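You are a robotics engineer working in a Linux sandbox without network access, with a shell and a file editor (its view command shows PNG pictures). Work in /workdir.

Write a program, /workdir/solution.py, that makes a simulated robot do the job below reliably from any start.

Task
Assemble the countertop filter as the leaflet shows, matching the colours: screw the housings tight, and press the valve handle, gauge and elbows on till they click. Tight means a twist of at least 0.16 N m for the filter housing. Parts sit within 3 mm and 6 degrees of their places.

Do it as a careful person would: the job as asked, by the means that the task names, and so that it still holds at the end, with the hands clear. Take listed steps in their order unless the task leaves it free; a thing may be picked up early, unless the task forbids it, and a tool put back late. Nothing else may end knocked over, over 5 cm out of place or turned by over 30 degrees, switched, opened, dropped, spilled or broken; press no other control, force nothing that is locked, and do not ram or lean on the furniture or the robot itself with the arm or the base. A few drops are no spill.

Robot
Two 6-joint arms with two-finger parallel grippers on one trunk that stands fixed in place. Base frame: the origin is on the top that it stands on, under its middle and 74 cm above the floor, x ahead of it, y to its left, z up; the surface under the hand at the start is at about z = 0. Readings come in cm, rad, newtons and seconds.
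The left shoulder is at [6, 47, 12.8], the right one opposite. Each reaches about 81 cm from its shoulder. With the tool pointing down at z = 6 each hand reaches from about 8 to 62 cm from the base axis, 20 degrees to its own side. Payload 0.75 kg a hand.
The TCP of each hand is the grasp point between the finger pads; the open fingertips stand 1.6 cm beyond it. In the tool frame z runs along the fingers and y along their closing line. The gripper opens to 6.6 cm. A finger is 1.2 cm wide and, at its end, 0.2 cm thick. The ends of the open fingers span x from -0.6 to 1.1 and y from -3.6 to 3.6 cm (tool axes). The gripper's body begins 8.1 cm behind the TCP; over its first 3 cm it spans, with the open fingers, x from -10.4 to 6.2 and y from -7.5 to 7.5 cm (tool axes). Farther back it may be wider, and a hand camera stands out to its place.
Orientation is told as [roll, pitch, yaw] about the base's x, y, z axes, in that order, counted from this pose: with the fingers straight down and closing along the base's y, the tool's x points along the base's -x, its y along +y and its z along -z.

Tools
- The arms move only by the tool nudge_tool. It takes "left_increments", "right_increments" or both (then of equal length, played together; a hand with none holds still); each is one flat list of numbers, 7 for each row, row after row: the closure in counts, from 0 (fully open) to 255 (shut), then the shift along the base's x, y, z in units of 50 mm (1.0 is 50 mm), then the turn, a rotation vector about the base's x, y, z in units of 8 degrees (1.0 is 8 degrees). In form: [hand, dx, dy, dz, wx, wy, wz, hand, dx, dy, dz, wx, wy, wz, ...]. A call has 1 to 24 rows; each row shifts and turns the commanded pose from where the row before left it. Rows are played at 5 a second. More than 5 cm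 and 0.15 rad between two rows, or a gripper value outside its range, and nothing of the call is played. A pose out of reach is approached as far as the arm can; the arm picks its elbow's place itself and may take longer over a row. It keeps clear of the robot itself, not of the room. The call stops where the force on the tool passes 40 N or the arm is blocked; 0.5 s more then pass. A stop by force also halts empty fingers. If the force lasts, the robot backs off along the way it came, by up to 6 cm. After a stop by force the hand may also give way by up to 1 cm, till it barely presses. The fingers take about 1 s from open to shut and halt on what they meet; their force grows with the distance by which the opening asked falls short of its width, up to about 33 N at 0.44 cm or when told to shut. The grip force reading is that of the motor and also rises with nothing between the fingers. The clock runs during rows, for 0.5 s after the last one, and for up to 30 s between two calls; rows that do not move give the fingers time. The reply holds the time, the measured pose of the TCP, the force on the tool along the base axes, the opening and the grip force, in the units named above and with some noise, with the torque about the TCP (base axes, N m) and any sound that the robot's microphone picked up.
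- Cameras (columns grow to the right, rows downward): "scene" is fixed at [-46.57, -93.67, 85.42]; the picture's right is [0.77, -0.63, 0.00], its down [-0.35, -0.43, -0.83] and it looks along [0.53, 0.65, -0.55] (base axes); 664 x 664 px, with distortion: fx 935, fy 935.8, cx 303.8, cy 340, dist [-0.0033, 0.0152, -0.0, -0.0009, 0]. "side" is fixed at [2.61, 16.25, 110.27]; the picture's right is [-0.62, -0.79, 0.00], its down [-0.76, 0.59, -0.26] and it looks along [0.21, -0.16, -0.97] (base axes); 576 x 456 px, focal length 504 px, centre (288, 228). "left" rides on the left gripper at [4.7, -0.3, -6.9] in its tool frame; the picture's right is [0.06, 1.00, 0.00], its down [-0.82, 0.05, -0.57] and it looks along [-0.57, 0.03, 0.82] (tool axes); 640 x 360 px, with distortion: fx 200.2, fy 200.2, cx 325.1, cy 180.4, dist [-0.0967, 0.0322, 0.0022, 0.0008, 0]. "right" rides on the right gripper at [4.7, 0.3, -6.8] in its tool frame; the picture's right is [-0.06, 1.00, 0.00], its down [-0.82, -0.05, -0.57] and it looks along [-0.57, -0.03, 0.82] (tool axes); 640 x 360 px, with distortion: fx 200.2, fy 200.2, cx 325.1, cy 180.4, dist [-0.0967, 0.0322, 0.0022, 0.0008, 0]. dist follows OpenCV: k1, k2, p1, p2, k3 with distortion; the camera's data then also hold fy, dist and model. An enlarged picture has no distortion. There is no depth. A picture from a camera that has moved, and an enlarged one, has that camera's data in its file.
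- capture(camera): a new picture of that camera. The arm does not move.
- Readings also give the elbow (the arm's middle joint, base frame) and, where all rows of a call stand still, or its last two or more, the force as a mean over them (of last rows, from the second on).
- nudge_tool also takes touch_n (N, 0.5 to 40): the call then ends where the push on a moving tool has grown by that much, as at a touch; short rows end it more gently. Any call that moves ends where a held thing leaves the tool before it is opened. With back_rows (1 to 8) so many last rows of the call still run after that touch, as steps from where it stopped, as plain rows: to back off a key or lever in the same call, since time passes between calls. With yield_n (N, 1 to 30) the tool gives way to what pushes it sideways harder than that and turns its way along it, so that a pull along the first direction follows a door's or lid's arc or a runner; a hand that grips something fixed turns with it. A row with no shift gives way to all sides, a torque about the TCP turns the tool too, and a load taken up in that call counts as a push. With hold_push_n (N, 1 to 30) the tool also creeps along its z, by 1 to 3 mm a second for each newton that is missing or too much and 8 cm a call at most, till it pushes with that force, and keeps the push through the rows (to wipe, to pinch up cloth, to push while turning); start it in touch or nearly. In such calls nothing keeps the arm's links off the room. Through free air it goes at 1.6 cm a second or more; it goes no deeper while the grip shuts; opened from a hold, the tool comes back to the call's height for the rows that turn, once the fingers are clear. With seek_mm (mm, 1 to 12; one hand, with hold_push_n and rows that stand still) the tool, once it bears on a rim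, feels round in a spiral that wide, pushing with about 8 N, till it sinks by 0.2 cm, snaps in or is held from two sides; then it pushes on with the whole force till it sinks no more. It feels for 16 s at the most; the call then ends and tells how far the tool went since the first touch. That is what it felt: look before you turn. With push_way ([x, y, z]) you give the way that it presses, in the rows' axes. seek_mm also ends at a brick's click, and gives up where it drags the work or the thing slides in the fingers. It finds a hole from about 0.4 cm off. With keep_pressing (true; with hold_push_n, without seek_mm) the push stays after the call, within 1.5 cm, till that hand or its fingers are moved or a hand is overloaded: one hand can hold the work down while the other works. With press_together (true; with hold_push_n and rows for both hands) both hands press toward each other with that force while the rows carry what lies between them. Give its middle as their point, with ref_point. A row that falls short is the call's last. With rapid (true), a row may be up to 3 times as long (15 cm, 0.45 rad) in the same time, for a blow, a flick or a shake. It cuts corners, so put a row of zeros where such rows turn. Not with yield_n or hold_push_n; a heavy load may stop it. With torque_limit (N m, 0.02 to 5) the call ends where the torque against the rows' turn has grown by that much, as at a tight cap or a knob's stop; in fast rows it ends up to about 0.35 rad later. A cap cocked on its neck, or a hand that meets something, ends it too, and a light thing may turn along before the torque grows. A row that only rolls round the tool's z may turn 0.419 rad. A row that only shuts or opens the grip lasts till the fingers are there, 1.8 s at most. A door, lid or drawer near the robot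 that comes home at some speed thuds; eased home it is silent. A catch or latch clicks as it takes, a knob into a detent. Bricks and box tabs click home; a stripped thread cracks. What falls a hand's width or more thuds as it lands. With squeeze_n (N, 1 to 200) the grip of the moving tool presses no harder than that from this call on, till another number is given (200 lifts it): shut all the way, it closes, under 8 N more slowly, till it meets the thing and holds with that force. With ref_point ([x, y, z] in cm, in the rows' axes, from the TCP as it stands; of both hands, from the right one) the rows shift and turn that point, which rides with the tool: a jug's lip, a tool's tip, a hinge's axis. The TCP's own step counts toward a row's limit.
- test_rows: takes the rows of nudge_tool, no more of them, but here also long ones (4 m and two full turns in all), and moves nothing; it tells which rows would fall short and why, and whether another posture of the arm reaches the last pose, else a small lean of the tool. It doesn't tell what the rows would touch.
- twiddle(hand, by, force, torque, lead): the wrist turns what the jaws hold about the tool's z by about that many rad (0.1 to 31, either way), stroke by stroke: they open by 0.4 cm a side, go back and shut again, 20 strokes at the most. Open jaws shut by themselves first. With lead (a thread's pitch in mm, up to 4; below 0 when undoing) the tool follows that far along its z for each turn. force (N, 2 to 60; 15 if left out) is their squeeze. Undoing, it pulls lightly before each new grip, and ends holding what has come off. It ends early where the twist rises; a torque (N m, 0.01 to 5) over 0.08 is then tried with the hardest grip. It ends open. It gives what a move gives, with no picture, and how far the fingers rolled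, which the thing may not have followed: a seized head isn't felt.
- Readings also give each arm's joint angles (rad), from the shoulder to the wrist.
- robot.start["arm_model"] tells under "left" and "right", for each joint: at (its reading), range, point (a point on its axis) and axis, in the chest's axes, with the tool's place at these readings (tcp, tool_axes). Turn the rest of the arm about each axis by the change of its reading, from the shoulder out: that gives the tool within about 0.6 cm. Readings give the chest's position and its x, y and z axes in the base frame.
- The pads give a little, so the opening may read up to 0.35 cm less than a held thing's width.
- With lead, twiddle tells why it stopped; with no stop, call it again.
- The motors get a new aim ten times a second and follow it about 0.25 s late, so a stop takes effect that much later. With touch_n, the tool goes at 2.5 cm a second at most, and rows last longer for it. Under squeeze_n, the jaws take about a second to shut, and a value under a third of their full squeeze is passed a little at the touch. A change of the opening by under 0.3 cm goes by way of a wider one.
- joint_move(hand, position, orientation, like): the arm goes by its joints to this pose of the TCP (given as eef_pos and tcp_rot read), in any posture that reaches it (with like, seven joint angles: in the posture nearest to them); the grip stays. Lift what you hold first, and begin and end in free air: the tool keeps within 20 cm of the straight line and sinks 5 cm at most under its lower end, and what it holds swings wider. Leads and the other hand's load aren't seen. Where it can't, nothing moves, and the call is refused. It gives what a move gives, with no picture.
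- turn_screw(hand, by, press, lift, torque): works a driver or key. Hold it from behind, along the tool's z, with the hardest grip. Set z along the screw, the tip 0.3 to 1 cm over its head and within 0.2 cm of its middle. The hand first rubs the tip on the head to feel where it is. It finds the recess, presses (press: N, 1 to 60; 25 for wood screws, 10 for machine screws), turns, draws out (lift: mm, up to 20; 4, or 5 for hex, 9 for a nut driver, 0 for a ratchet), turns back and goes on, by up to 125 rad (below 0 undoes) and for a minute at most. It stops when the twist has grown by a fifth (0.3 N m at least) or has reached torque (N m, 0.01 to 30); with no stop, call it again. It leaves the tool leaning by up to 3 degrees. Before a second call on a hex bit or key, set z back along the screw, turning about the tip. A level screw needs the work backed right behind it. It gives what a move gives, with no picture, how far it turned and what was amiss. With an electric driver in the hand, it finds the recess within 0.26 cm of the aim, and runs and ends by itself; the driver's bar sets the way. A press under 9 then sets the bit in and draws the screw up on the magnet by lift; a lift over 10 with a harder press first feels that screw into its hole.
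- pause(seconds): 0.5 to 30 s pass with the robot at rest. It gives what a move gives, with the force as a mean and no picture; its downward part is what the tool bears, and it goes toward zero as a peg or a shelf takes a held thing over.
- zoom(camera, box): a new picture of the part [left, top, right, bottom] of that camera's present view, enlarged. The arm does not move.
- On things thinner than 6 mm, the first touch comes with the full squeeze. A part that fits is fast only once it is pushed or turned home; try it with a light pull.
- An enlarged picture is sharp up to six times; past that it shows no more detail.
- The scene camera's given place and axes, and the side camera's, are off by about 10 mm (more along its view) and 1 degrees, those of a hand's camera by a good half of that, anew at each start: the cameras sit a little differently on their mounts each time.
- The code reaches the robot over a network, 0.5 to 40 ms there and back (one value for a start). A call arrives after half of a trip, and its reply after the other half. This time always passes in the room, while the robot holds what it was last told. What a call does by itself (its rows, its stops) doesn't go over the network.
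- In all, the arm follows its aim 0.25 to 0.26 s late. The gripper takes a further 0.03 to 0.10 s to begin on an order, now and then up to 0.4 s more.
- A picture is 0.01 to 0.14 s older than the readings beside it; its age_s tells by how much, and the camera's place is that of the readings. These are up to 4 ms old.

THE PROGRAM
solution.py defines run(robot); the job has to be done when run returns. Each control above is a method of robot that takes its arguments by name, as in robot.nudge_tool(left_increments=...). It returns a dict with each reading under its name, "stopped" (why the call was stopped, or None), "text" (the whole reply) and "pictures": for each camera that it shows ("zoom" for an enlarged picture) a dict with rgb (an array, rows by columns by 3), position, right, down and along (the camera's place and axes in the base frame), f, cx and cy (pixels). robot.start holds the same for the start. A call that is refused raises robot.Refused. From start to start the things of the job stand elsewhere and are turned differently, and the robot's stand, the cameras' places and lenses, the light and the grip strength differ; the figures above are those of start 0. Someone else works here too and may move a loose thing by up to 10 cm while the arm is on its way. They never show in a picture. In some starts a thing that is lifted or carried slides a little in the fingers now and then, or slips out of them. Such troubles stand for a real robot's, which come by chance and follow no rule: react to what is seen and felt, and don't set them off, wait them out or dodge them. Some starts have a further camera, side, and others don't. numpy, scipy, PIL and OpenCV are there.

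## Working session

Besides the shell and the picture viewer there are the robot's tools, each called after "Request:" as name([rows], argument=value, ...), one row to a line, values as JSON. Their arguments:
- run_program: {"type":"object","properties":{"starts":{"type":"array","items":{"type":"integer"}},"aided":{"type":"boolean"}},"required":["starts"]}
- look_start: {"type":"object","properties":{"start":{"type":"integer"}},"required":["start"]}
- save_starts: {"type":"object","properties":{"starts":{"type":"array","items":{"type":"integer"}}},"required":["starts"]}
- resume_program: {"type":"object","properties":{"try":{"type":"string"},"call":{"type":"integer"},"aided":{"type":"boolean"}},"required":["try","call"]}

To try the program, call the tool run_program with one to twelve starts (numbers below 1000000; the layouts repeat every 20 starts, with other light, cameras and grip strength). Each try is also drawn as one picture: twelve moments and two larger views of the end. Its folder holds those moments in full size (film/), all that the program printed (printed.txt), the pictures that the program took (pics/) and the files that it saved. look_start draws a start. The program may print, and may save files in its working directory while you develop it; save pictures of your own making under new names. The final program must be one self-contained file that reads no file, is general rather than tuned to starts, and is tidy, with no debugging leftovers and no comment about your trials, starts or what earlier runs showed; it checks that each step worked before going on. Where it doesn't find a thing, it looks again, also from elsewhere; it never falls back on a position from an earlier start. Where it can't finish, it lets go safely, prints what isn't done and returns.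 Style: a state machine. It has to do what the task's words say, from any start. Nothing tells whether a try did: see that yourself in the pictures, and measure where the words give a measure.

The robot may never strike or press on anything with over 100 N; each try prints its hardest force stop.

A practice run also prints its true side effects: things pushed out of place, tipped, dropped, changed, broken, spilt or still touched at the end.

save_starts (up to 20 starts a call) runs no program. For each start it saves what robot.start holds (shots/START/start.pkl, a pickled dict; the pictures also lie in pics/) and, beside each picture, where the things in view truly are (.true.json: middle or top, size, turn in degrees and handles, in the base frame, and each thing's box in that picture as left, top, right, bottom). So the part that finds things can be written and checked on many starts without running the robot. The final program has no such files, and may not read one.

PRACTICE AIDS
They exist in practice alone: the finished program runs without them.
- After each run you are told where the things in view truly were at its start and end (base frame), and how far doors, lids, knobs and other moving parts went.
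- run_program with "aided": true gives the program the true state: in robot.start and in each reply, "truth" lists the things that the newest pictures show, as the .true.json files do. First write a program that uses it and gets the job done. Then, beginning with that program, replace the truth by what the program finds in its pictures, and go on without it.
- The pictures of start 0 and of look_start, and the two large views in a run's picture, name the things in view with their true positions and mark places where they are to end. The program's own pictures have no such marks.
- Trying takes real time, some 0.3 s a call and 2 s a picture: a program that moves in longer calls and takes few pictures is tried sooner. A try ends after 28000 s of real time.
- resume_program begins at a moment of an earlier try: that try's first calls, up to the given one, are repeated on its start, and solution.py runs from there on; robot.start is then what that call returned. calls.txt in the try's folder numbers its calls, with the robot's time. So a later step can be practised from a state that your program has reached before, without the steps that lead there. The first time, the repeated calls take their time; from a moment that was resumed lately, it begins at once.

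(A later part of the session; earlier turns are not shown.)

Request:
run_program(starts=[22,27,40,41,43,44,45,49,51,53,56,72], aided=true)

```text
start 22: the program ran to its end; ended at 1184 s after 608 calls; force stops 0; side effects: none; picture: runs/036_start22/film.png
truly, at the start (base frame, cm): filter foot middle [31.5, -1.2, 2.7], turned -180.0 degrees; sediment cartridge middle [44.3, 42.4, 4.1], turned -27.0 degrees; carbon cartridge middle [30.4, 24.6, 4.5], turned 105.0 degrees; ceramic cartridge middle [40.2, 17.2, 4.5], turned 21.0 degrees; filter housing middle [35.7, -39.6, 5.1], turned 34.0 degrees; filter housing middle [19.4, -14.6, 4.7], turned 154.0 degrees; filter housing middle [34.9, -21.5, 4.7], turned 104.0 degrees; valve handle middle [41.9, -42.4, 1.2], turned 64.0 degrees; pressure gauge middle [34.5, -13.0, 1.4], turned -69.0 degrees; red elbow middle [21.7, 41.2, 1.6], turned -125.0 degrees; blue elbow middle [18.5, 27.6, 1.6], turned 7.0 degrees; beige parts tray middle [32.8, -39.9, 0.6], turned -97.0 degrees; teal parts tray middle [35.5, 24.0, 0.7], turned -90.0 degrees; filter leaflet middle [62.7, -6.1, 13.3], turned -89.0 degrees
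truly, at the end (base frame, cm): filter foot middle [31.5, -1.3, 2.7], turned -180.0 degrees; sediment cartridge middle [40.3, -4.1, 7.1], turned -34.0 degrees; carbon cartridge middle [31.5, -4.1, 7.1], turned 82.0 degrees; ceramic cartridge middle [22.7, -4.1, 7.1], turned -48.0 degrees; filter housing middle [22.7, -4.1, 7.7], turned 38.0 degrees; filter housing middle [31.5, -4.1, 7.7], turned 87.0 degrees; filter housing middle [40.3, -4.1, 7.7], turned -45.0 degrees; valve handle middle [35.9, 2.9, 4.3], turned 0.0 degrees; pressure gauge middle [27.1, 2.9, 4.9], turned -180.0 degrees; red elbow middle [47.9, 2.5, 0.8], turned 97.0 degrees; blue elbow middle [18.5, 27.6, 1.6], turned 7.0 degrees; beige parts tray middle [32.8, -39.9, 0.6], turned -97.0 degrees; teal parts tray middle [35.5, 24.0, 0.7], turned -90.0 degrees; blue checked towel middle [42.7, -69.3, 1.6], its own corners [[29.2, -68.2, 0.1], [33.7, -75.6, 0.5], [56.6, -68.1, 0.3], [46.4, -55.6, 0.1]], 30% lying open; green napkin middle [14.7, -68.6, 1.8], its own corners [[11.7, -67.0, 0.1], [10.7, -79.1, 1.0], [24.3, -68.1, 5.1], [21.7, -60.9, 0.1]], 30% lying open
red elbow, plan: no hand can bring the part to its seat
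red elbow, plan: no hand can bring the part to its seat
Not done: red elbow, blue elbow

start 27: the program ran to its end; ended at 1127 s after 435 calls; force stops 0; side effects: none; picture: runs/036_start27/film.png
truly, at the start (base frame, cm): filter foot middle [29.3, 0.7, 2.7], turned 172.0 degrees; sediment cartridge middle [46.8, 27.1, 4.5], turned -49.0 degrees; carbon cartridge middle [41.1, 16.0, 4.5], turned -4.0 degrees; ceramic cartridge middle [17.1, 14.0, 4.1], turned -164.0 degrees; filter housing middle [32.2, -17.2, 4.7], turned 177.0 degrees; filter housing middle [40.1, -18.3, 4.7], turned 0.0 degrees; filter housing middle [31.2, -48.2, 5.1], turned 118.0 degrees; valve handle middle [21.8, -22.2, 0.8], turned 165.0 degrees; pressure gauge middle [20.5, 38.7, 1.4], turned 95.0 degrees; red elbow middle [26.9, 18.8, 2.0], turned 73.0 degrees; blue elbow middle [31.6, 13.4, 2.0], turned -28.0 degrees; teal parts tray middle [35.5, 24.0, 0.7], turned -90.0 degrees; filter leaflet middle [62.0, -9.2, 13.3], turned -88.0 degrees; beige parts tray middle [34.0, -40.5, 0.6], turned -87.0 degrees
truly, at the end (base frame, cm): filter foot middle [29.3, 0.7, 2.7], turned 172.0 degrees; sediment cartridge middle [37.7, -3.3, 7.1], turned 86.0 degrees; carbon cartridge middle [35.5, 11.0, 2.7], turned -143.0 degrees; ceramic cartridge middle [17.1, 14.0, 4.1], turned -164.0 degrees; filter housing middle [32.2, -17.2, 4.7], turned 177.0 degrees; filter housing middle [40.1, -18.3, 4.7], turned 0.0 degrees; filter housing middle [31.2, -48.2, 5.1], turned 118.0 degrees; valve handle middle [21.8, -22.2, 0.8], turned 165.0 degrees; pressure gauge middle [20.5, 38.7, 1.4], turned 95.0 degrees; red elbow middle [26.9, 18.8, 2.0], turned 73.0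 degrees; blue elbow middle [31.7, 13.4, 2.0], turned -28.0 degrees; beige parts tray middle [34.0, -40.5, 0.6], turned -87.0 degrees; teal parts tray middle [35.5, 24.0, 0.7], turned -90.0 degrees; blue checked towel middle [42.7, -69.3, 1.6], its own corners [[29.3, -68.2, 0.1], [33.7, -75.6, 0.5], [56.6, -68.1, 0.3], [46.5, -55.6, 0.1]], 30% lying open; green napkin middle [14.8, -68.6, 1.8], its own corners [[11.7, -67.0, 0.1], [10.7, -79.1, 1.0], [24.3, -68.1, 5.1], [21.8, -60.9, 0.1]], 30% lying open
carbon cartridge, approach: the part isn't where it was
carbon cartridge, approach: the part isn't where it was
Not done: carbon cartridge, ceramic cartridge, housing of the sediment cartridge, housing of the carbon cartri

start 40: the program ran to its end; ended at 1026 s after 454 calls; force stops 0; side effects: none; picture: runs/036_start40/film.png
truly, at the start (base frame, cm): filter foot middle [29.8, -2.7, 2.7], turned 177.0 degrees; sediment cartridge middle [28.6, 18.0, 4.5], turned 111.0 degrees; carbon cartridge middle [41.2, 18.5, 4.5], turned -157.0 degrees; ceramic cartridge middle [45.6, 25.9, 4.5], turned 139.0 degrees; filter housing middle [36.7, -17.0, 4.7], turned -104.0 degrees; filter housing middle [27.9, -47.1, 5.1], turned 162.0 degrees; filter housing middle [20.4, -22.2, 4.7], turned 6.0 degrees; valve handle middle [19.1, -14.0, 0.8], turned 7.0 degrees; pressure gauge middle [21.7, 21.1, 1.4], turned 147.0 degrees; red elbow middle [45.5, 39.7, 1.6], turned -81.0 degrees; blue elbow middle [16.4, 9.8, 1.6], turned 104.0 degrees; teal parts tray middle [36.3, 23.0, 0.7], turned -90.0 degrees; filter leaflet middle [61.3, -7.8, 13.3], turned -90.0 degrees; beige parts tray middle [32.8, -41.7, 0.6], turned -93.0 degrees
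truly, at the end (base frame, cm): filter foot middle [29.8, -2.7, 2.7], turned 177.0 degrees; sediment cartridge middle [38.5, -6.1, 7.1], turned 78.0 degrees; carbon cartridge middle [29.6, -5.5, 7.1], turned 170.0 degrees; ceramic cartridge middle [20.9, -5.0, 7.1], turned 55.0 degrees; filter housing middle [29.6, -5.5, 7.7], turned -25.0 degrees; filter housing middle [38.4, -6.1, 7.7], turned 110.0 degrees; filter housing middle [22.7, -17.7, 4.7], turned 100.0 degrees; valve handle middle [6.0, -4.2, 0.8], turned 146.0 degrees; pressure gauge middle [21.7, 21.1, 1.4], turned 147.0 degrees; red elbow middle [45.5, 39.7, 1.6], turned -81.0 degrees; blue elbow middle [16.4, 9.8, 1.6], turned 104.0 degrees; beige parts tray middle [32.8, -41.7, 0.6], turned -93.0 degrees; teal parts tray middle [36.3, 23.0, 0.7], turned -90.0 degrees; blue checked towel middle [42.7, -69.3, 1.6], its own corners [[29.2, -68.2, 0.1], [33.7, -75.6, 0.5], [56.6, -68.1, 0.3], [46.4, -55.6, 0.1]], 30% lying open; green napkin middle [14.7, -68.6, 1.8], its own corners [[11.7, -67.0, 0.1], [10.7, -79.1, 1.0], [24.3, -68.1, 5.1], [21.7, -60.9, 0.1]], 30% lying open
housing of the ceramic cartridge, grasp: the part isn't where it was
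housing of the ceramic cartridge, grasp: the part isn't where it was
Not done: housing of the ceramic cartridge, valve handle, gauge, red elbow, blue elbow

start 41: the program ran to its end; ended at 1422 s after 676 calls; force stops 0; side effects: none; picture: runs/036_start41/film.png
truly, at the start (base frame, cm): filter foot middle [32.2, -9.3, 2.7], turned -92.0 degrees; sediment cartridge middle [16.2, 32.8, 4.1], turned 67.0 degrees; carbon cartridge middle [27.1, 39.6, 4.1], turned -82.0 degrees; ceramic cartridge middle [36.5, 9.6, 4.5], turned 82.0 degrees; filter housing middle [17.1, -25.0, 4.7], turned 66.0 degrees; filter housing middle [30.0, -44.9, 5.1], turned -40.0 degrees; filter housing middle [39.2, -43.7, 5.1], turned -92.0 degrees; valve handle middle [16.9, -17.8, 0.8], turned 149.0 degrees; pressure gauge middle [35.7, 26.1, 1.8], turned -19.0 degrees; red elbow middle [13.5, 25.3, 1.6], turned -23.0 degrees; blue elbow middle [39.4, 37.0, 1.6], turned 144.0 degrees; teal parts tray middle [30.5, 19.0, 0.7], turned -90.0 degrees; filter leaflet middle [57.1, -14.4, 13.3], turned -90.0 degrees
truly, at the end (base frame, cm): filter foot middle [32.2, -9.3, 2.7], turned -92.0 degrees; sediment cartridge middle [35.4, -0.7, 7.1], turned -77.0 degrees; carbon cartridge middle [35.0, -9.5, 7.1], turned -128.0 degrees; ceramic cartridge middle [34.7, -18.2, 7.1], turned 72.0 degrees; filter housing middle [34.6, -18.2, 7.7], turned 155.0 degrees; filter housing middle [35.0, -9.5, 7.7], turned 84.0 degrees; filter housing middle [35.4, -0.7, 7.7], turned 176.0 degrees; valve handle middle [28.2, -4.8, 4.3], turned 87.0 degrees; pressure gauge middle [27.8, -13.6, 4.9], turned -92.0 degrees; red elbow middle [28.0, 3.0, 5.1], turned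 -92.0 degrees; blue elbow middle [27.0, -21.3, 5.1], turned -93.0 degrees; beige parts tray middle [29.8, -44.3, 0.6], turned -85.0 degrees; teal parts tray middle [30.5, 19.1, 0.7], turned -91.0 degrees; blue checked towel middle [37.7, -74.3, 1.6], its own corners [[24.2, -73.2, 0.1], [28.7, -80.6, 0.5], [51.6, -73.1, 0.3], [41.4, -60.6, 0.1]], 30% lying open; filter leaflet middle [57.1, -14.4, 13.3], turned -90.0 degrees
red elbow, check: the part doesn't show on its seat
red elbow, lift: the part isn't between the fingers
The filter is assembled.

start 43: the program ran to its end; ended at 1441 s after 621 calls; force stops 0; side effects: none; picture: runs/036_start43/film.png
truly, at the start (base frame, cm): filter foot middle [37.4, -5.4, 2.7], turned -79.0 degrees; sediment cartridge middle [30.2, 28.2, 4.5], turned -157.0 degrees; carbon cartridge middle [17.2, 10.5, 4.1], turned 0.0 degrees; ceramic cartridge middle [19.0, 29.0, 4.1], turned 119.0 degrees; filter housing middle [19.0, -19.1, 4.7], turned -73.0 degrees; filter housing middle [31.8, -44.9, 5.1], turned 176.0 degrees; filter housing middle [34.5, -37.4, 5.1], turned -97.0 degrees; valve handle middle [14.1, -33.9, 0.8], turned 35.0 degrees; pressure gauge middle [23.3, 39.6, 1.4], turned 36.0 degrees; red elbow middle [23.9, 19.3, 2.0], turned 168.0 degrees; blue elbow middle [48.1, 20.7, 2.0], turned 86.0 degrees; teal parts tray middle [35.5, 24.0, 0.7], turned -90.0 degrees; filter leaflet middle [61.5, -17.6, 13.3], turned -89.0 degrees; beige parts tray middle [35.5, -37.0, 0.6], turned -90.0 degrees
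truly, at the end (base frame, cm): filter foot middle [37.4, -5.4, 2.7], turned -79.0 degrees; sediment cartridge middle [38.5, 3.8, 7.1], turned -124.0 degrees; carbon cartridge middle [40.2, -4.9, 7.1], turned -55.0 degrees; ceramic cartridge middle [41.9, -13.5, 7.1], turned 40.0 degrees; filter housing middle [38.4, 3.7, 7.7], turned -60.0 degrees; filter housing middle [40.1, -4.9, 7.7], turned -169.0 degrees; filter housing middle [22.5, -0.8, 4.7], turned -91.0 degrees; valve handle middle [14.1, -33.9, 0.8], turned 35.0 degrees; pressure gauge middle [23.3, 39.6, 1.4], turned 36.0 degrees; red elbow middle [23.9, 19.3, 2.0], turned 168.0 degrees; blue elbow middle [48.1, 20.7, 2.0], turned 86.0 degrees; beige parts tray middle [35.5, -37.0, 0.6], turned -90.0 degrees; teal parts tray middle [35.5, 24.0, 0.7], turned -90.0 degrees; blue checked towel middle [42.7, -69.3, 1.6], its own corners [[29.2, -68.2, 0.1], [33.7, -75.6, 0.5], [56.6, -68.1, 0.3], [46.4, -55.6, 0.1]], 30% lying open; filter leaflet middle [61.5, -17.6, 13.3], turned -89.0 degrees; green napkin middle [14.7, -68.6, 1.8], its own corners [[11.7, -67.0, 0.1], [10.7, -79.1, 1.0], [24.3, -68.1, 5.1], [21.7, -60.9, 0.1]], 30% lying open
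housing of the ceramic cartridge, grasp: the part isn't where it was
housing of the ceramic cartridge, grasp: the part isn't where it was
Not done: housing of the ceramic cartridge, valve handle, gauge, red elbow, blue elbow

start 44: the program ran to its end; ended at 1221 s after 675 calls; force stops 0; side effects: none; picture: runs/036_start44/film.png
truly, at the start (base frame, cm): filter foot middle [34.8, -12.0, 2.7], turned -86.0 degrees; sediment cartridge middle [14.3, 16.5, 4.1], turned -91.0 degrees; carbon cartridge middle [34.6, 17.0, 4.5], turned -135.0 degrees; ceramic cartridge middle [32.6, 28.1, 4.5], turned -164.0 degrees; filter housing middle [9.4, -29.5, 4.7], turned -19.0 degrees; filter housing middle [37.0, -47.3, 5.1], turned 160.0 degrees; filter housing middle [29.6, -33.7, 5.1], turned 119.0 degrees; valve handle middle [29.6, -42.6, 1.2], turned -140.0 degrees; pressure gauge middle [48.0, 36.3, 1.4], turned -132.0 degrees; red elbow middle [23.3, 12.6, 2.0], turned 23.0 degrees; blue elbow middle [16.1, 29.9, 1.6], turned 75.0 degrees; filter leaflet middle [57.5, -14.3, 13.3], turned -89.0 degrees; teal parts tray middle [30.5, 19.0, 0.7], turned -90.0 degrees; beige parts tray middle [30.5, -42.0, 0.6], turned -90.0 degrees
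truly, at the end (base frame, cm): filter foot middle [34.8, -12.0, 2.7], turned -86.0 degrees; sediment cartridge middle [36.9, -3.1, 7.1], turned 169.0 degrees; carbon cartridge middle [37.5, -11.9, 7.1], turned 138.0 degrees; ceramic cartridge middle [38.1, -20.6, 7.1], turned -10.0 degrees; filter housing middle [38.2, -20.6, 7.7], turned 11.0 degrees; filter housing middle [37.6, -11.8, 7.7], turned -61.0 degrees; filter housing middle [37.0, -3.1, 7.7], turned -17.0 degrees; valve handle middle [30.3, -7.9, 4.3], turned -87.0 degrees; pressure gauge middle [30.9, -16.7, 4.9], turned -87.0 degrees; red elbow middle [29.2, -0.2, 5.1], turned -86.0 degrees; blue elbow middle [30.9, -24.5, 5.1], turned -84.0 degrees; beige parts tray middle [30.5, -42.0, 0.6], turned -90.0 degrees; teal parts tray middle [30.5, 19.0, 0.7], turned -90.0 degrees; blue checked towel middle [37.7, -74.3, 1.6], its own corners [[24.2, -73.2, 0.1], [28.7, -80.6, 0.5], [51.6, -73.1, 0.3], [41.4, -60.6, 0.1]], 30% lying open; filter leaflet middle [57.5, -14.3, 13.3], turned -89.0 degrees
ceramic cartridge, check: the part doesn't show on its seat
gauge, aim: dropped
The filter is assembled.

start 45: the program ran to its end; ended at 1290 s after 677 calls; force stops 0; side effects: none; picture: runs/036_start45/film.png
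truly, at the start (base frame, cm): filter foot middle [27.9, -2.3, 2.7], turned -167.0 degrees; sediment cartridge middle [19.0, 12.0, 4.1], turned -28.0 degrees; carbon cartridge middle [44.1, 32.1, 4.5], turned -23.0 degrees; ceramic cartridge middle [37.7, 30.4, 4.5], turned -77.0 degrees; filter housing middle [14.1, -35.2, 4.7], turned -21.0 degrees; filter housing middle [28.1, -22.3, 4.7], turned 90.0 degrees; filter housing middle [45.5, -18.8, 4.7], turned -29.0 degrees; valve handle middle [20.4, -49.8, 0.8], turned 166.0 degrees; pressure gauge middle [48.9, 43.2, 1.4], turned 99.0 degrees; red elbow middle [14.8, 26.4, 1.6], turned 91.0 degrees; blue elbow middle [19.0, 35.1, 1.6], turned -71.0 degrees; teal parts tray middle [35.5, 24.0, 0.7], turned -90.0 degrees; beige parts tray middle [35.5, -37.0, 0.6], turned -90.0 degrees; blue checked towel middle [42.7, -69.3, 1.6], its own corners [[29.2, -68.2, 0.1], [33.7, -75.6, 0.5], [56.6, -68.1, 0.3], [46.4, -55.6, 0.1]], 30% lying open; filter leaflet middle [62.1, -6.8, 13.3], turned -89.0 degrees
truly, at the end (base frame, cm): filter foot middle [27.9, -2.4, 2.7], turned -167.0 degrees; sediment cartridge middle [37.0, -3.1, 7.1], turned 0.0 degrees; carbon cartridge middle [28.5, -5.2, 7.1], turned 28.0 degrees; ceramic cartridge middle [19.9, -7.2, 7.1], turned -162.0 degrees; filter housing middle [28.5, -5.1, 7.7], turned 40.0 degrees; filter housing middle [19.9, -7.1, 7.7], turned -165.0 degrees; filter housing middle [37.1, -3.2, 7.7], turned 119.0 degrees; valve handle middle [31.2, 2.7, 4.3], turned -167.0 degrees; pressure gauge middle [22.6, 0.7, 4.9], turned -167.0 degrees; red elbow middle [38.7, 4.9, 5.1], turned -167.0 degrees; blue elbow middle [14.9, -0.5, 5.1], turned -167.0 degrees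; beige parts tray middle [35.5, -37.0, 0.6], turned -90.0 degrees; teal parts tray middle [35.5, 24.0, 0.7], turned -90.0 degrees; blue checked towel middle [42.7, -69.3, 1.6], its own corners [[29.2, -68.2, 0.1], [33.7, -75.6, 0.5], [56.6, -68.1, 0.3], [46.4, -55.6, 0.1]], 30% lying open; green napkin middle [14.7, -68.6, 1.8], its own corners [[11.7, -67.0, 0.1], [10.7, -79.1, 1.0], [24.3, -68.1, 5.1], [21.7, -60.9, 0.1]], 30% lying open
housing of the ceramic cartridge, grasp: the fingers don't get round the part
red elbow, aim: dropped
The filter is assembled.

start 49: the program ran to its end; ended at 1035 s after 510 calls; force stops 0; side effects: none; picture: runs/036_start49/film.png
truly, at the start (base frame, cm): filter foot middle [32.3, -8.3, 2.7], turned -145.0 degrees; sediment cartridge middle [33.0, 30.0, 4.5], turned 32.0 degrees; carbon cartridge middle [54.6, 30.7, 4.1], turned 79.0 degrees; ceramic cartridge middle [16.0, 21.3, 4.1], turned 171.0 degrees; filter housing middle [6.3, -19.8, 4.7], turned 43.0 degrees; filter housing middle [26.8, -41.1, 5.1], turned -40.0 degrees; filter housing middle [27.5, -31.8, 5.1], turned 69.0 degrees; valve handle middle [46.5, -36.6, 1.2], turned 159.0 degrees; pressure gauge middle [32.6, 44.2, 1.4], turned 173.0 degrees; red elbow middle [46.7, 39.2, 1.6], turned 152.0 degrees; blue elbow middle [23.6, 39.5, 0.8], turned -122.0 degrees; teal parts tray middle [35.5, 24.0, 0.7], turned -90.0 degrees; filter leaflet middle [62.0, 2.0, 13.3], turned -87.0 degrees; beige parts tray middle [35.5, -37.0, 0.6], turned -90.0 degrees
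truly, at the end (base frame, cm): filter foot middle [32.3, -8.3, 2.7], turned -145.0 degrees; sediment cartridge middle [41.2, -5.5, 7.1], turned 28.0 degrees; carbon cartridge middle [34.0, -10.6, 7.1], turned 43.0 degrees; ceramic cartridge middle [26.8, -15.7, 7.1], turned 85.0 degrees; filter housing middle [26.8, -15.6, 7.7], turned 2.0 degrees; filter housing middle [34.0, -10.5, 7.7], turned 3.0 degrees; filter housing middle [41.1, -5.4, 7.7], turned -138.0 degrees; valve handle middle [50.3, -11.3, 0.6], turned -159.0 degrees; pressure gauge middle [32.6, 44.2, 1.4], turned 173.0 degrees; red elbow middle [46.7, 39.2, 1.6], turned 152.0 degrees; blue elbow middle [23.6, 39.5, 0.8], turned -122.0 degrees; beige parts tray middle [35.4, -35.0, 0.6], turned -98.0 degrees; teal parts tray middle [35.5, 24.0, 0.7], turned -90.0 degrees; blue checked towel middle [42.7, -69.3, 1.6], its own corners [[29.2, -68.2, 0.1], [33.7, -75.6, 0.5], [56.6, -68.1, 0.3], [46.4, -55.6, 0.1]], 30% lying open; green napkin middle [14.7, -68.6, 1.8], its own corners [[11.7, -67.0, 0.1], [10.7, -79.1, 1.0], [24.3, -68.1, 5.1], [21.7, -60.9, 0.1]], 30% lying open
valve handle, plan: no hand can bring the part to its seat
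valve handle, approach: the part isn't where it was
Not done: valve handle, gauge, red elbow, blue elbow

start 51: the program ran to its end; ended at 952 s after 520 calls; force stops 0; side effects: none; picture: runs/036_start51/film.png
truly, at the start (base frame, cm): filter foot middle [34.5, -6.5, 2.7], turned -90.0 degrees; sediment cartridge middle [44.8, 19.3, 4.5], turned -75.0 degrees; carbon cartridge middle [26.7, 33.0, 4.5], turned 36.0 degrees; ceramic cartridge middle [31.1, 20.7, 4.5], turned -168.0 degrees; filter housing middle [39.3, -37.5, 5.1], turned 71.0 degrees; filter housing middle [32.4, -51.9, 4.7], turned -176.0 degrees; filter housing middle [9.9, -31.6, 4.7], turned -146.0 degrees; valve handle middle [30.9, -39.4, 1.2], turned 5.0 degrees; pressure gauge middle [38.3, 14.2, 1.8], turned 88.0 degrees; red elbow middle [19.5, 35.2, 1.6], turned 35.0 degrees; blue elbow middle [44.3, 4.6, 1.6], turned 99.0 degrees; beige parts tray middle [35.5, -37.0, 0.6], turned -90.0 degrees; teal parts tray middle [35.5, 24.0, 0.7], turned -90.0 degrees; filter leaflet middle [62.2, -8.4, 13.3], turned -88.0 degrees
truly, at the end (base frame, cm): filter foot middle [34.5, -6.5, 2.7], turned -90.0 degrees; sediment cartridge middle [37.3, 2.3, 7.1], turned -97.0 degrees; carbon cartridge middle [37.3, -6.5, 7.1], turned 10.0 degrees; ceramic cartridge middle [37.3, -15.4, 7.1], turned -28.0 degrees; filter housing middle [37.3, 2.3, 7.7], turned -73.0 degrees; filter housing middle [37.3, -6.5, 7.7], turned -55.0 degrees; filter housing middle [37.3, -15.3, 7.7], turned -103.0 degrees; valve handle middle [30.3, -2.1, 4.3], turned -91.0 degrees; pressure gauge middle [30.3, -10.9, 4.9], turned -90.0 degrees; red elbow middle [29.8, 5.7, 5.1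], turned -90.0 degrees; blue elbow middle [29.8, -18.7, 5.1], turned -89.0 degrees; beige parts tray middle [35.5, -37.0, 0.6], turned -90.0 degrees; teal parts tray middle [35.5, 24.0, 0.7], turned -90.0 degrees; blue checked towel middle [42.7, -69.3, 1.6], its own corners [[29.2, -68.2, 0.1], [33.7, -75.6, 0.5], [56.6, -68.1, 0.3], [46.4, -55.6, 0.1]], 30% lying open; green napkin middle [14.7, -68.6, 1.8], its own corners [[11.7, -67.0, 0.1], [10.7, -79.1, 1.0], [24.3, -68.1, 5.1], [21.7, -60.9, 0.1]], 30% lying open
blue elbow, set_down: dropped
blue elbow, approach: the part isn't where it was
The filter is assembled.

start 53: the program ran to its end; ended at 1799 s after 810 calls; force stops 0; side effects: none; picture: runs/036_start53/film.png
truly, at the start (base frame, cm): filter foot middle [34.5, -6.5, 2.7], turned -90.0 degrees; sediment cartridge middle [30.5, 28.5, 4.5], turned -179.0 degrees; carbon cartridge middle [19.3, 24.9, 4.1], turned -172.0 degrees; ceramic cartridge middle [52.3, 20.3, 4.1], turned 141.0 degrees; filter housing middle [20.5, -14.9, 4.7], turned 61.0 degrees; filter housing middle [36.3, -47.7, 5.1], turned 166.0 degrees; filter housing middle [35.8, -34.8, 5.1], turned -66.0 degrees; valve handle middle [47.1, -11.4, 0.8], turned 98.0 degrees; pressure gauge middle [16.9, 0.1, 1.4], turned 152.0 degrees; red elbow middle [23.5, 9.2, 1.6], turned 123.0 degrees; blue elbow middle [46.1, 33.8, 2.0], turned -137.0 degrees; teal parts tray middle [35.5, 24.0, 0.7], turned -90.0 degrees; beige parts tray middle [34.6, -39.8, 0.6], turned -95.0 degrees; filter leaflet middle [62.2, -7.9, 13.3], turned -91.0 degrees
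truly, at the end (base frame, cm): filter foot middle [34.5, -6.5, 2.7], turned -90.0 degrees; sediment cartridge middle [37.3, 2.3, 7.1], turned 150.0 degrees; carbon cartridge middle [37.3, -6.5, 7.1], turned 110.0 degrees; ceramic cartridge middle [37.3, -15.4, 7.1], turned 37.0 degrees; filter housing middle [37.3, 2.3, 7.7], turned -23.0 degrees; filter housing middle [37.3, -6.5, 7.7], turned -148.0 degrees; filter housing middle [37.3, -15.3, 7.7], turned 24.0 degrees; valve handle middle [35.9, -6.7, 13.1], turned 53.0 degrees; pressure gauge middle [16.9, 0.1, 1.4], turned 152.0 degrees; red elbow middle [23.5, 9.2, 1.6], turned 123.0 degrees; blue elbow middle [46.1, 33.8, 2.0], turned -137.0 degrees; beige parts tray middle [34.6, -39.8, 0.6], turned -95.0 degrees; teal parts tray middle [35.5, 24.0, 0.7], turned -90.0 degrees; blue checked towel middle [42.7, -69.3, 1.6], its own corners [[29.2, -68.2, 0.1], [33.7, -75.6, 0.5], [56.6, -68.1, 0.3], [46.4, -55.6, 0.1]], 30% lying open; green napkin middle [14.7, -68.6, 1.8], its own corners [[11.7, -67.0, 0.1], [10.7, -79.1, 1.0], [24.3, -68.1, 5.1], [21.7, -60.9, 0.1]], 30% lying open
valve handle, search: the part doesn't show anywhere
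valve handle, search: the part doesn't show anywhere
Not done: valve handle, gauge, red elbow, blue elbow

start 56: the program ran to its end; ended at 1394 s after 707 calls; force stops 0; side effects: none; picture: runs/036_start56/film.png
truly, at the start (base frame, cm): filter foot middle [34.0, -6.6, 2.7], turned 1.0 degrees; sediment cartridge middle [24.3, 17.7, 4.5], turned 86.0 degrees; carbon cartridge middle [19.9, 38.1, 4.1], turned 58.0 degrees; ceramic cartridge middle [12.8, 18.7, 4.1], turned 120.0 degrees; filter housing middle [13.6, -33.3, 4.7], turned 77.0 degrees; filter housing middle [26.8, -41.2, 5.1], turned 53.0 degrees; filter housing middle [37.0, -33.5, 5.1], turned 165.0 degrees; valve handle middle [47.2, -37.4, 1.2], turned 134.0 degrees; pressure gauge middle [27.5, 30.6, 1.8], turned -33.0 degrees; red elbow middle [20.2, 6.8, 1.6], turned 12.0 degrees; blue elbow middle [47.9, 9.0, 1.6], turned 142.0 degrees; teal parts tray middle [35.5, 24.0, 0.7], turned -90.0 degrees; beige parts tray middle [36.3, -36.7, 0.6], turned -92.0 degrees; filter leaflet middle [61.2, 4.3, 13.3], turned -88.0 degrees
truly, at the end (base frame, cm): filter foot middle [33.9, -6.6, 2.7], turned 1.0 degrees; sediment cartridge middle [25.0, -4.1, 7.1], turned 76.0 degrees; carbon cartridge middle [33.9, -3.8, 7.1], turned 156.0 degrees; ceramic cartridge middle [42.7, -3.6, 7.1], turned -178.0 degrees; filter housing middle [42.7, -3.6, 7.7], turned -131.0 degrees; filter housing middle [33.9, -3.8, 7.7], turned -130.0 degrees; filter housing middle [25.1, -4.0, 7.7], turned 166.0 degrees; valve handle middle [29.7, -10.9, 4.3], turned 2.0 degrees; pressure gauge middle [38.5, -10.7, 4.9], turned 2.0 degrees; red elbow middle [20.0, 6.6, 1.6],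 turned 9.0 degrees; blue elbow middle [18.7, 10.9, 0.8], turned -90.0 degrees; beige parts tray middle [36.7, -36.7, 0.6], turned -91.0 degrees; teal parts tray middle [35.5, 24.0, 0.7], turned -90.0 degrees; blue checked towel middle [42.7, -69.3, 1.6], its own corners [[29.2, -68.2, 0.1], [33.7, -75.6, 0.5], [56.6, -68.1, 0.3], [46.4, -55.6, 0.1]], 30% lying open; green napkin middle [14.7, -68.6, 1.8], its own corners [[11.7, -67.0, 0.1], [10.7, -79.1, 1.0], [24.3, -68.1, 5.1], [21.7, -60.9, 0.1]], 30% lying open
blue elbow, survey: the foot doesn't show to both hands
blue elbow, survey: the foot doesn't show to both hands
Not done: red elbow, blue elbow

start 72: the program ran to its end; ended at 916 s after 310 calls; force stops 0; side effects: none; picture: runs/036_start72/film.png
truly, at the start (base frame, cm): filter foot middle [38.0, -8.2, 2.7], turned -87.0 degrees; sediment cartridge middle [36.3, 13.5, 4.5], turned -162.0 degrees; carbon cartridge middle [29.5, 39.7, 4.1], turned 116.0 degrees; ceramic cartridge middle [33.2, 29.8, 4.5], turned -95.0 degrees; filter housing middle [11.5, -7.7, 4.7], turned 99.0 degrees; filter housing middle [12.3, -20.9, 4.7], turned 148.0 degrees; filter housing middle [32.8, -42.5, 5.1], turned -133.0 degrees; valve handle middle [22.2, -40.9, 1.2], turned -40.0 degrees; pressure gauge middle [9.6, 19.8, 1.4], turned 41.0 degrees; red elbow middle [23.9, 27.9, 2.0], turned -41.0 degrees; blue elbow middle [6.7, 6.1, 1.6], turned 22.0 degrees; teal parts tray middle [30.5, 22.8, 0.7], turned -92.0 degrees; filter leaflet middle [58.0, -5.3, 13.3], turned -91.0 degrees; beige parts tray middle [29.4, -39.0, 0.6], turned -93.0 degrees
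truly, at the end (base frame, cm): filter foot middle [38.0, -8.2, 2.7], turned -87.0 degrees; sediment cartridge middle [34.2, 7.9, 4.2], turned -168.0 degrees; carbon cartridge middle [29.5, 39.7, 4.1], turned 116.0 degrees; ceramic cartridge middle [33.2, 29.8, 4.5], turned -95.0 degrees; filter housing middle [11.5, -7.7, 4.7], turned 99.0 degrees; filter housing middle [12.3, -20.9, 4.7], turned 148.0 degrees; filter housing middle [32.8, -42.5, 5.1], turned -133.0 degrees; valve handle middle [22.2, -40.9, 1.2], turned -40.0 degrees; pressure gauge middle [9.6, 19.8, 1.4], turned 41.0 degrees; red elbow middle [23.9, 27.9, 2.0], turned -41.0 degrees; blue elbow middle [6.7, 6.1, 1.6], turned 22.0 degrees; beige parts tray middle [29.4, -39.0, 0.6], turned -93.0 degrees; teal parts tray middle [30.5, 22.8, 0.7], turned -92.0 degrees; blue checked towel middle [37.7, -69.3, 1.6], its own corners [[24.2, -68.2, 0.1], [28.7, -75.6, 0.5], [51.6, -68.1, 0.3], [41.4, -55.6, 0.1]], 30% lying open; green napkin middle [9.7, -68.6, 1.8], its own corners [[6.7, -67.0, 0.1], [5.7, -79.1, 1.0], [19.3, -68.1, 5.1], [16.7, -60.9, 0.1]], 30% lying open
sediment cartridge, grasp: the part isn't where it was
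sediment cartridge, approach: the part isn't where it was
Not done: sediment cartridge, carbon cartridge, ceramic cartridge, housing of the sediment cartridge, housing
```

```bash
cd /workdir; ls; ls dev; wc -l src/*; cat dev/build.sh dev/e_log.py dev/e_drop2.py dev/sb.sh dev/rg.sh
```

```text
__pycache__
dev
pics
runs
shots
solution.py
src
start0
v
__pycache__
a1.py
base0.py
base1.py
br.sh
build.sh
c1.py
cfit.pkl
e_drop.py
e_drop2.py
e_fric.py
e_log.py
e_rep.py
e_survey.py
e_x.py
ed.py
g1.py
g2.py
g3.py
g4.py
g5.py
g6.py
geo.py
hfit.pkl
lib.py
mont.py
mv.py
off.py
ov.py
oz.py
p1.py
pr.sh
rg.sh
sb.sh
sl.py
snd.sh
src_026
t1.py
t10.py
t11.py
t12.py
t13.py
t14.py
t15.py
t2.py
t20.py
t21.py
t22.py
t23.py
t24.py
t25.py
t26.py
t27.py
t3.py
t30.py
t31.py
t32.py
t33.py
t34.py
t35.py
t36.py
t37.py
t38.py
t39.py
t4.py
t40.py
t41.py
t42.py
t43.py
t44.py
t45.py
t5.py
t6.py
t7.py
t8.py
t9.py
tab.py
x_lib.py
x_pull.py
   13 src/00_head.py
  103 src/10_geometry.py
  239 src/20_shapes.py
  142 src/25_parts.py
  164 src/30_vision.py
   47 src/40_kinematics.py
  243 src/50_arm.py
  134 src/60_room.py
  254 src/70_search.py
  214 src/80_plan.py
  509 src/90_machine.py
 2062 total
#!/bin/sh
# usage: build.sh [epilogue files]
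cd /workdir && cat src/*.py "$@" > solution.py && python3 -m py_compile solution.py


# ---- dev instrumentation ----
import time as _time, pickle as _pickle, sys as _sys
np.set_printoptions(precision=2, suppress=True, linewidth=220)
_NAMES={'sediment cartridge':CARTRIDGES['sediment'],'carbon cartridge':CARTRIDGES['carbon'],'ceramic cartridge':CARTRIDGES['ceramic'],'filter housing':HOUSING,'valve handle':HANDLE,'pressure gauge':GAUGE,'red elbow':ELBOWS['red'],'blue elbow':ELBOWS['blue']}
_KN={v:k for k,v in _NAMES.items()}
class _Spy:
    def __init__(s,r): s.r=r; s.start=r.start; s.Refused=r.Refused; s.n=0; s.truth=[]; s.t=0; s.pics=0
    def __getattr__(s,k):
        def f(**a):
            s.n+=1; r=getattr(s.r,k)(**a); s.t=r.get('time',s.t)
            if k in('capture','zoom'): s.truth=r.get('truth',[]); s.pics+=1
            if r.get('stopped') or r.get('heard') or 'out of reach' in r.get('text',''): print('   !',s.n,r.get('stopped'),r.get('heard'),[l for l in r['text'].split('\n') if 'reach' in l][:3] or '')
            return r
        return f
def _tp(t):
    T=upright([*t['centre'][:2],t['foot_top_z'][0]+(3 if t['name']=='filter foot' else 0)],t.get('yaw',0)*DEG)
    return T@shift(Y*0.53) if 'elbow' in t['name'] else T
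def _p6(T): return f'{T[:3,3]}{(rotation_vector(T)/DEG).round(1)}'
def _rel(T): return f'{T[:3,3]} tilt{(T[:2,2]/DEG).round(1)} yaw {yaw_of(T)/DEG:.1f}'
_last={}
def _wrapf(name):
    f=globals()[name]
    def g(*a,**k):
        r=f(*a,**k); _last[name]=r; return r
    globals()[name]=g
for _n in('track_held','locate'): _wrapf(_n)
_fit=View.fit
def _vfit(s,shape,*a,**k):
    r=_fit(s,shape,*a,**k)
    if shape is FOOT: _last['foot']=r
    return r
View.fit=_vfit
_look=Arm.look
def _alook(s,*a,**k):
    v=_look(s,*a,**k); _last['view']=v; return v
Arm.look=_alook
_REC=[]
def _note(s,what):
    v=_last['view']; _REC.append(dict(n=s.arm.robot.n,what=what,side=v.arm.side,camera=v.camera,mount=v.arm.mount,width=v.width,kind=_KN[s.job.kind],part=s.part and s.part.pose,foot=s.foot,place=s.job.place,truth=s.arm.robot.truth,placed=[(_KN[k],p) for k,p in s.room.placed(s.part)],aim=v.arm.aim,cast=v.arm.cast,joints=v.joints))
def _true_rel(s):
    F=[_tp(t) for t in s.arm.robot.truth if t['name']=='filter foot']
    if F: _last['F']=F[0]
    P=[inverse(_last['F']@s.job.seat(0))@_tp(t) for t in s.arm.robot.truth if t['name']==_KN[s.job.kind] and 'F' in _last]
    if not P: return ''
    T=min(P,key=lambda T:norm(T[:2,3])); return f' TRUE {T[:3,3]} yaw {yaw_of(T)/DEG:.1f}'
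def _after(name,fn):
    f=getattr(Assembly,name)
    def g(s,*a,**k):
        try: return f(s,*a,**k)
        finally:
            try: fn(s)
            except Exception as e: print('   log error',name,repr(e))
    setattr(Assembly,name,g)
def _l_sight(s):
    f=_last['foot']; _note(s,'sight')
    print(f"   {s.arm.robot.n} sight {_rel(inverse(s.foot@s.job.seat(0))@s.part.pose)} sh {_last['track_held'].share:.2f} foot {f.share:.2f}/{f.shown:.0f} Fz {s.arm.force[2]:.0f}"+_true_rel(s))
def _l_part(s):
    _note(s,'part'); print(f"   {s.arm.robot.n} part {_rel(s.part.pose)} sh {_last['locate'].share:.2f} miss {apply(inverse(s.arm.pose)@s.part.pose@s.leg.start.hold.tool,PAD)-PAD} Fz {s.arm.force[2]:.0f}")
def _l_grasp(s):
    _note(s,'held'); print(f"   {s.arm.robot.n} held w {s.arm.width} dev {_p6(shift(-PAD)@s.held@s.leg.start.hold.tool@shift(PAD))} sh {_last['track_held'].share:.2f}")
def _l_plan(s):
    l=s.leg; h=l.start.hold
    print(f"   plan {h.arm.side} w {h.pinch.width} lean {np.degrees(np.arctan2(-h.tool[2,0],-h.tool[2,2])):.0f} eff {l.effort:.1f}={l.start.effort:.1f}+{l.end.effort:.1f} from {l.start.pose[:3,3].round(1)} to {'SEAT' if l.to_seat else ''}{l.end.pose[:3,3].round(1)}")
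def _l_survey(s):
    r=s.room; print('   foot',_rel(r.foot),'leaflet',r.leaflet is not None and r.leaflet[:2,3],'spots',len(r.spots),*[(a.errors[:6]/DEG).round(1) for a in r.arms]); print('  ',*[f"{_KN[p.kind][:4]}{None if p.lost else p.pose[:2,3].round()}" for p in r.parts])
_wrapf('best_of')
def _l_seated(s):
    f=_last['foot']; _note(s,'check')
    print(f"   {s.arm.robot.n} seated {_rel(inverse(s.seat(s.job.kind.home))@s.part.pose)} sh {_last['best_of'].share:.2f} foot {f.share:.2f}/{f.shown:.0f} pad {apply(inverse(s.foot@s.job.seat(0))@s.arm.pose,PAD)}"+_true_rel(s))
_TW=[]
def _l_screw(s): print(f"   twist",*_TW,f"F {s.arm.force} turned {s.job.turned:.2f} fast {s.job.fast}"); _TW.clear()
_twist=Arm.twist.fget
def _tw(a): _TW.append(f'{_twist(a):.2f}'.lstrip('0')); return _twist(a)
Arm.twist=property(_tw)
def _l_straddle(s): print(f"   stroke {s.stroke.hold.arm.side} {s.stroke.length:.1f} lean {np.degrees(np.arcsin(-s.stroke.hold.tool[2,0])):.0f}")
_identify=identify
def identify(arm,kind,guess,things):
    t=_time.time(); f=_identify(arm,kind,guess,things); print(f"   identify {apply(guess,kind.hull.middle)} -> {apply(f.pose,kind.hull.middle)} tilt {tilt_of(f.pose)/DEG:.0f} sh {f.share:.2f} {_time.time()-t:.0f}s"); return f
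for _n,_f in(('sight',_l_sight),('see_seated',_l_seated),('screw',_l_screw),('press',_l_screw),('straddle',_l_straddle),('see_part',_l_part),('lift',_l_grasp),('reroute',_l_plan),('plan',_l_plan),('survey',_l_survey)): _after(_n,_f)
_T0=_time.time()
def _state(name):
    f=getattr(Assembly,name)
    def g(s):
        if name!='choose': print(f'{name.upper()} {s.job.name} call {s.arm.robot.n} t {s.arm.robot.t:.0f} real {_time.time()-_T0:.0f}')
        if name in('choose','recover'): _keep(s,name)
        return f(s)
    setattr(Assembly,name,g)
for _s in State:
    if _s is not State.END: _state(_s.name.lower())
class _P(_pickle.Pickler):
    def persistent_id(s,o):
        if isinstance(o,_Spy): return 'robot'
        if isinstance(o,Kind): return _KN[o]
        if isinstance(o,Picture): return 'pic'
        if isinstance(o,type) and globals().get(o.__name__) is o: return 'class '+o.__name__
def _keep(s,name):
    with open(f'state{s.arm.robot.n}_{name}.pkl','wb') as f: _P(f).dump(s.__dict__)
def _restore(robot,file):
    class U(_pickle.Unpickler):
        def persistent_load(s,k): return robot if k=='robot' else _NAMES[k] if k in _NAMES else None if k=='pic' else globals()[k[6:]]
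    s=object.__new__(Assembly); s.__dict__.update(U(open(file,'rb')).load())
    import re,os
    robot.n=int(re.search(r'state(\d+)_',file).group(1)); st=_pickle.load(open(os.path.dirname(file)+'/start.pkl','rb')); _pickle.dump(st,open('start.pkl','wb'))
    for a in s.room.arms: a.lens=Picture(st['pictures'][a.side])
    first=[State[file.split('_')[-1][:-4].upper()]]; sv=Assembly.survey
    Assembly.survey=lambda s: first.pop() if first else sv(s)
    return s
RESUME=None
def run(robot):
    spy=_Spy(robot); out=_sys.stdout; _sys.stdout=open('log.txt','w',buffering=1)
    try:
        if RESUME: _restore(spy,RESUME).run()
        else: _pickle.dump(robot.start,open('start.pkl','wb')); Assembly(spy).run()
    finally: _pickle.dump(_REC,open('rec.pkl','wb')); _sys.stdout=out; print(*[l[:110] for l in open('log.txt').read().split('\n') if l[:1].islower() and not l.startswith(('check','halted')) or l.startswith(('Not','The'))][-3:],sep='\n')

# ---- dev: open the fingers at a random moment of some carries ----
_carry=Assembly.carry; _play=Arm.play; _D=dict(n=0,rng=None,on=False,count=0)
def _carry2(s,pose):
    if _D['rng'] is None: _D['rng']=np.random.default_rng(int(abs(s.room.foot[0,3])*1e4)); _D['at']=set(_D['rng'].choice(4,1))|set(4+_D['rng'].choice(5,1))|set(9+_D['rng'].choice(6,1))
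    _D['on']=_D['count'] in _D['at']; _D['count']+=1
    try: return _carry(s,pose)
    finally: _D['on']=False
def _play2(a,aims,**k):
    if _D['on']:
        _D['on']=False; n=int(_D['rng'].uniform(.1,.95)*len(aims))+1; _play(a,aims[:n],**k); a.closure=0.0
        try: _play(a,aims[n:n+2] or [a.aim])
        finally: print('   DROP',a.pose[:3,3])
        a.aim,a.adrift=a.joints-a.sag(a.joints),True; raise Setback('dropped')
    return _play(a,aims,**k)
Assembly.carry=_carry2; Arm.play=_play2
#!/bin/sh
# setbacks of runs
for d in /workdir/runs/$1*; do echo "== $(basename $d)"; awk '/^[A-Z][A-Z]+ .* call /{for(i=1;i<=NF;i++) if($i=="call") c=$(i+1)} /^[a-z].*, [a-z_]+: |^Not/{print "  " c, substr($0,1,100)} /^   !/ && !/snap|pop/{print "  " substr($0,4,90)}' $d/log.txt | sed 's/housing of the \([a-z]*\) cartridge/H-\1/; s/the //g'; done
#!/bin/sh
# log between calls: rg.sh RUN a b [width]
awk -v a=$2 -v b=$3 '{ if ($1+0>0) c=$1; else if ($1=="!") c=$2; else for(i=1;i<=NF;i++) if($i=="call") c=$(i+1)} c+0>=a && c+0<=b' /workdir/runs/$1/log.txt | grep -v -e '^PLAN' -e '^GRASP' -e '^RELEASE' -e '^APPROACH' -e ^CHECK -e ^LIFT -e ^AIM -e ^RECOVER -e ^SCREW | sed 's/  */ /g; s/\[ /[/g; s/ \]/]/g; s/ t [0-9]* real.*//; s/housing of the \([a-z]*\) cartridge/H-\1/' | cut -c1-${4:-150}
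```

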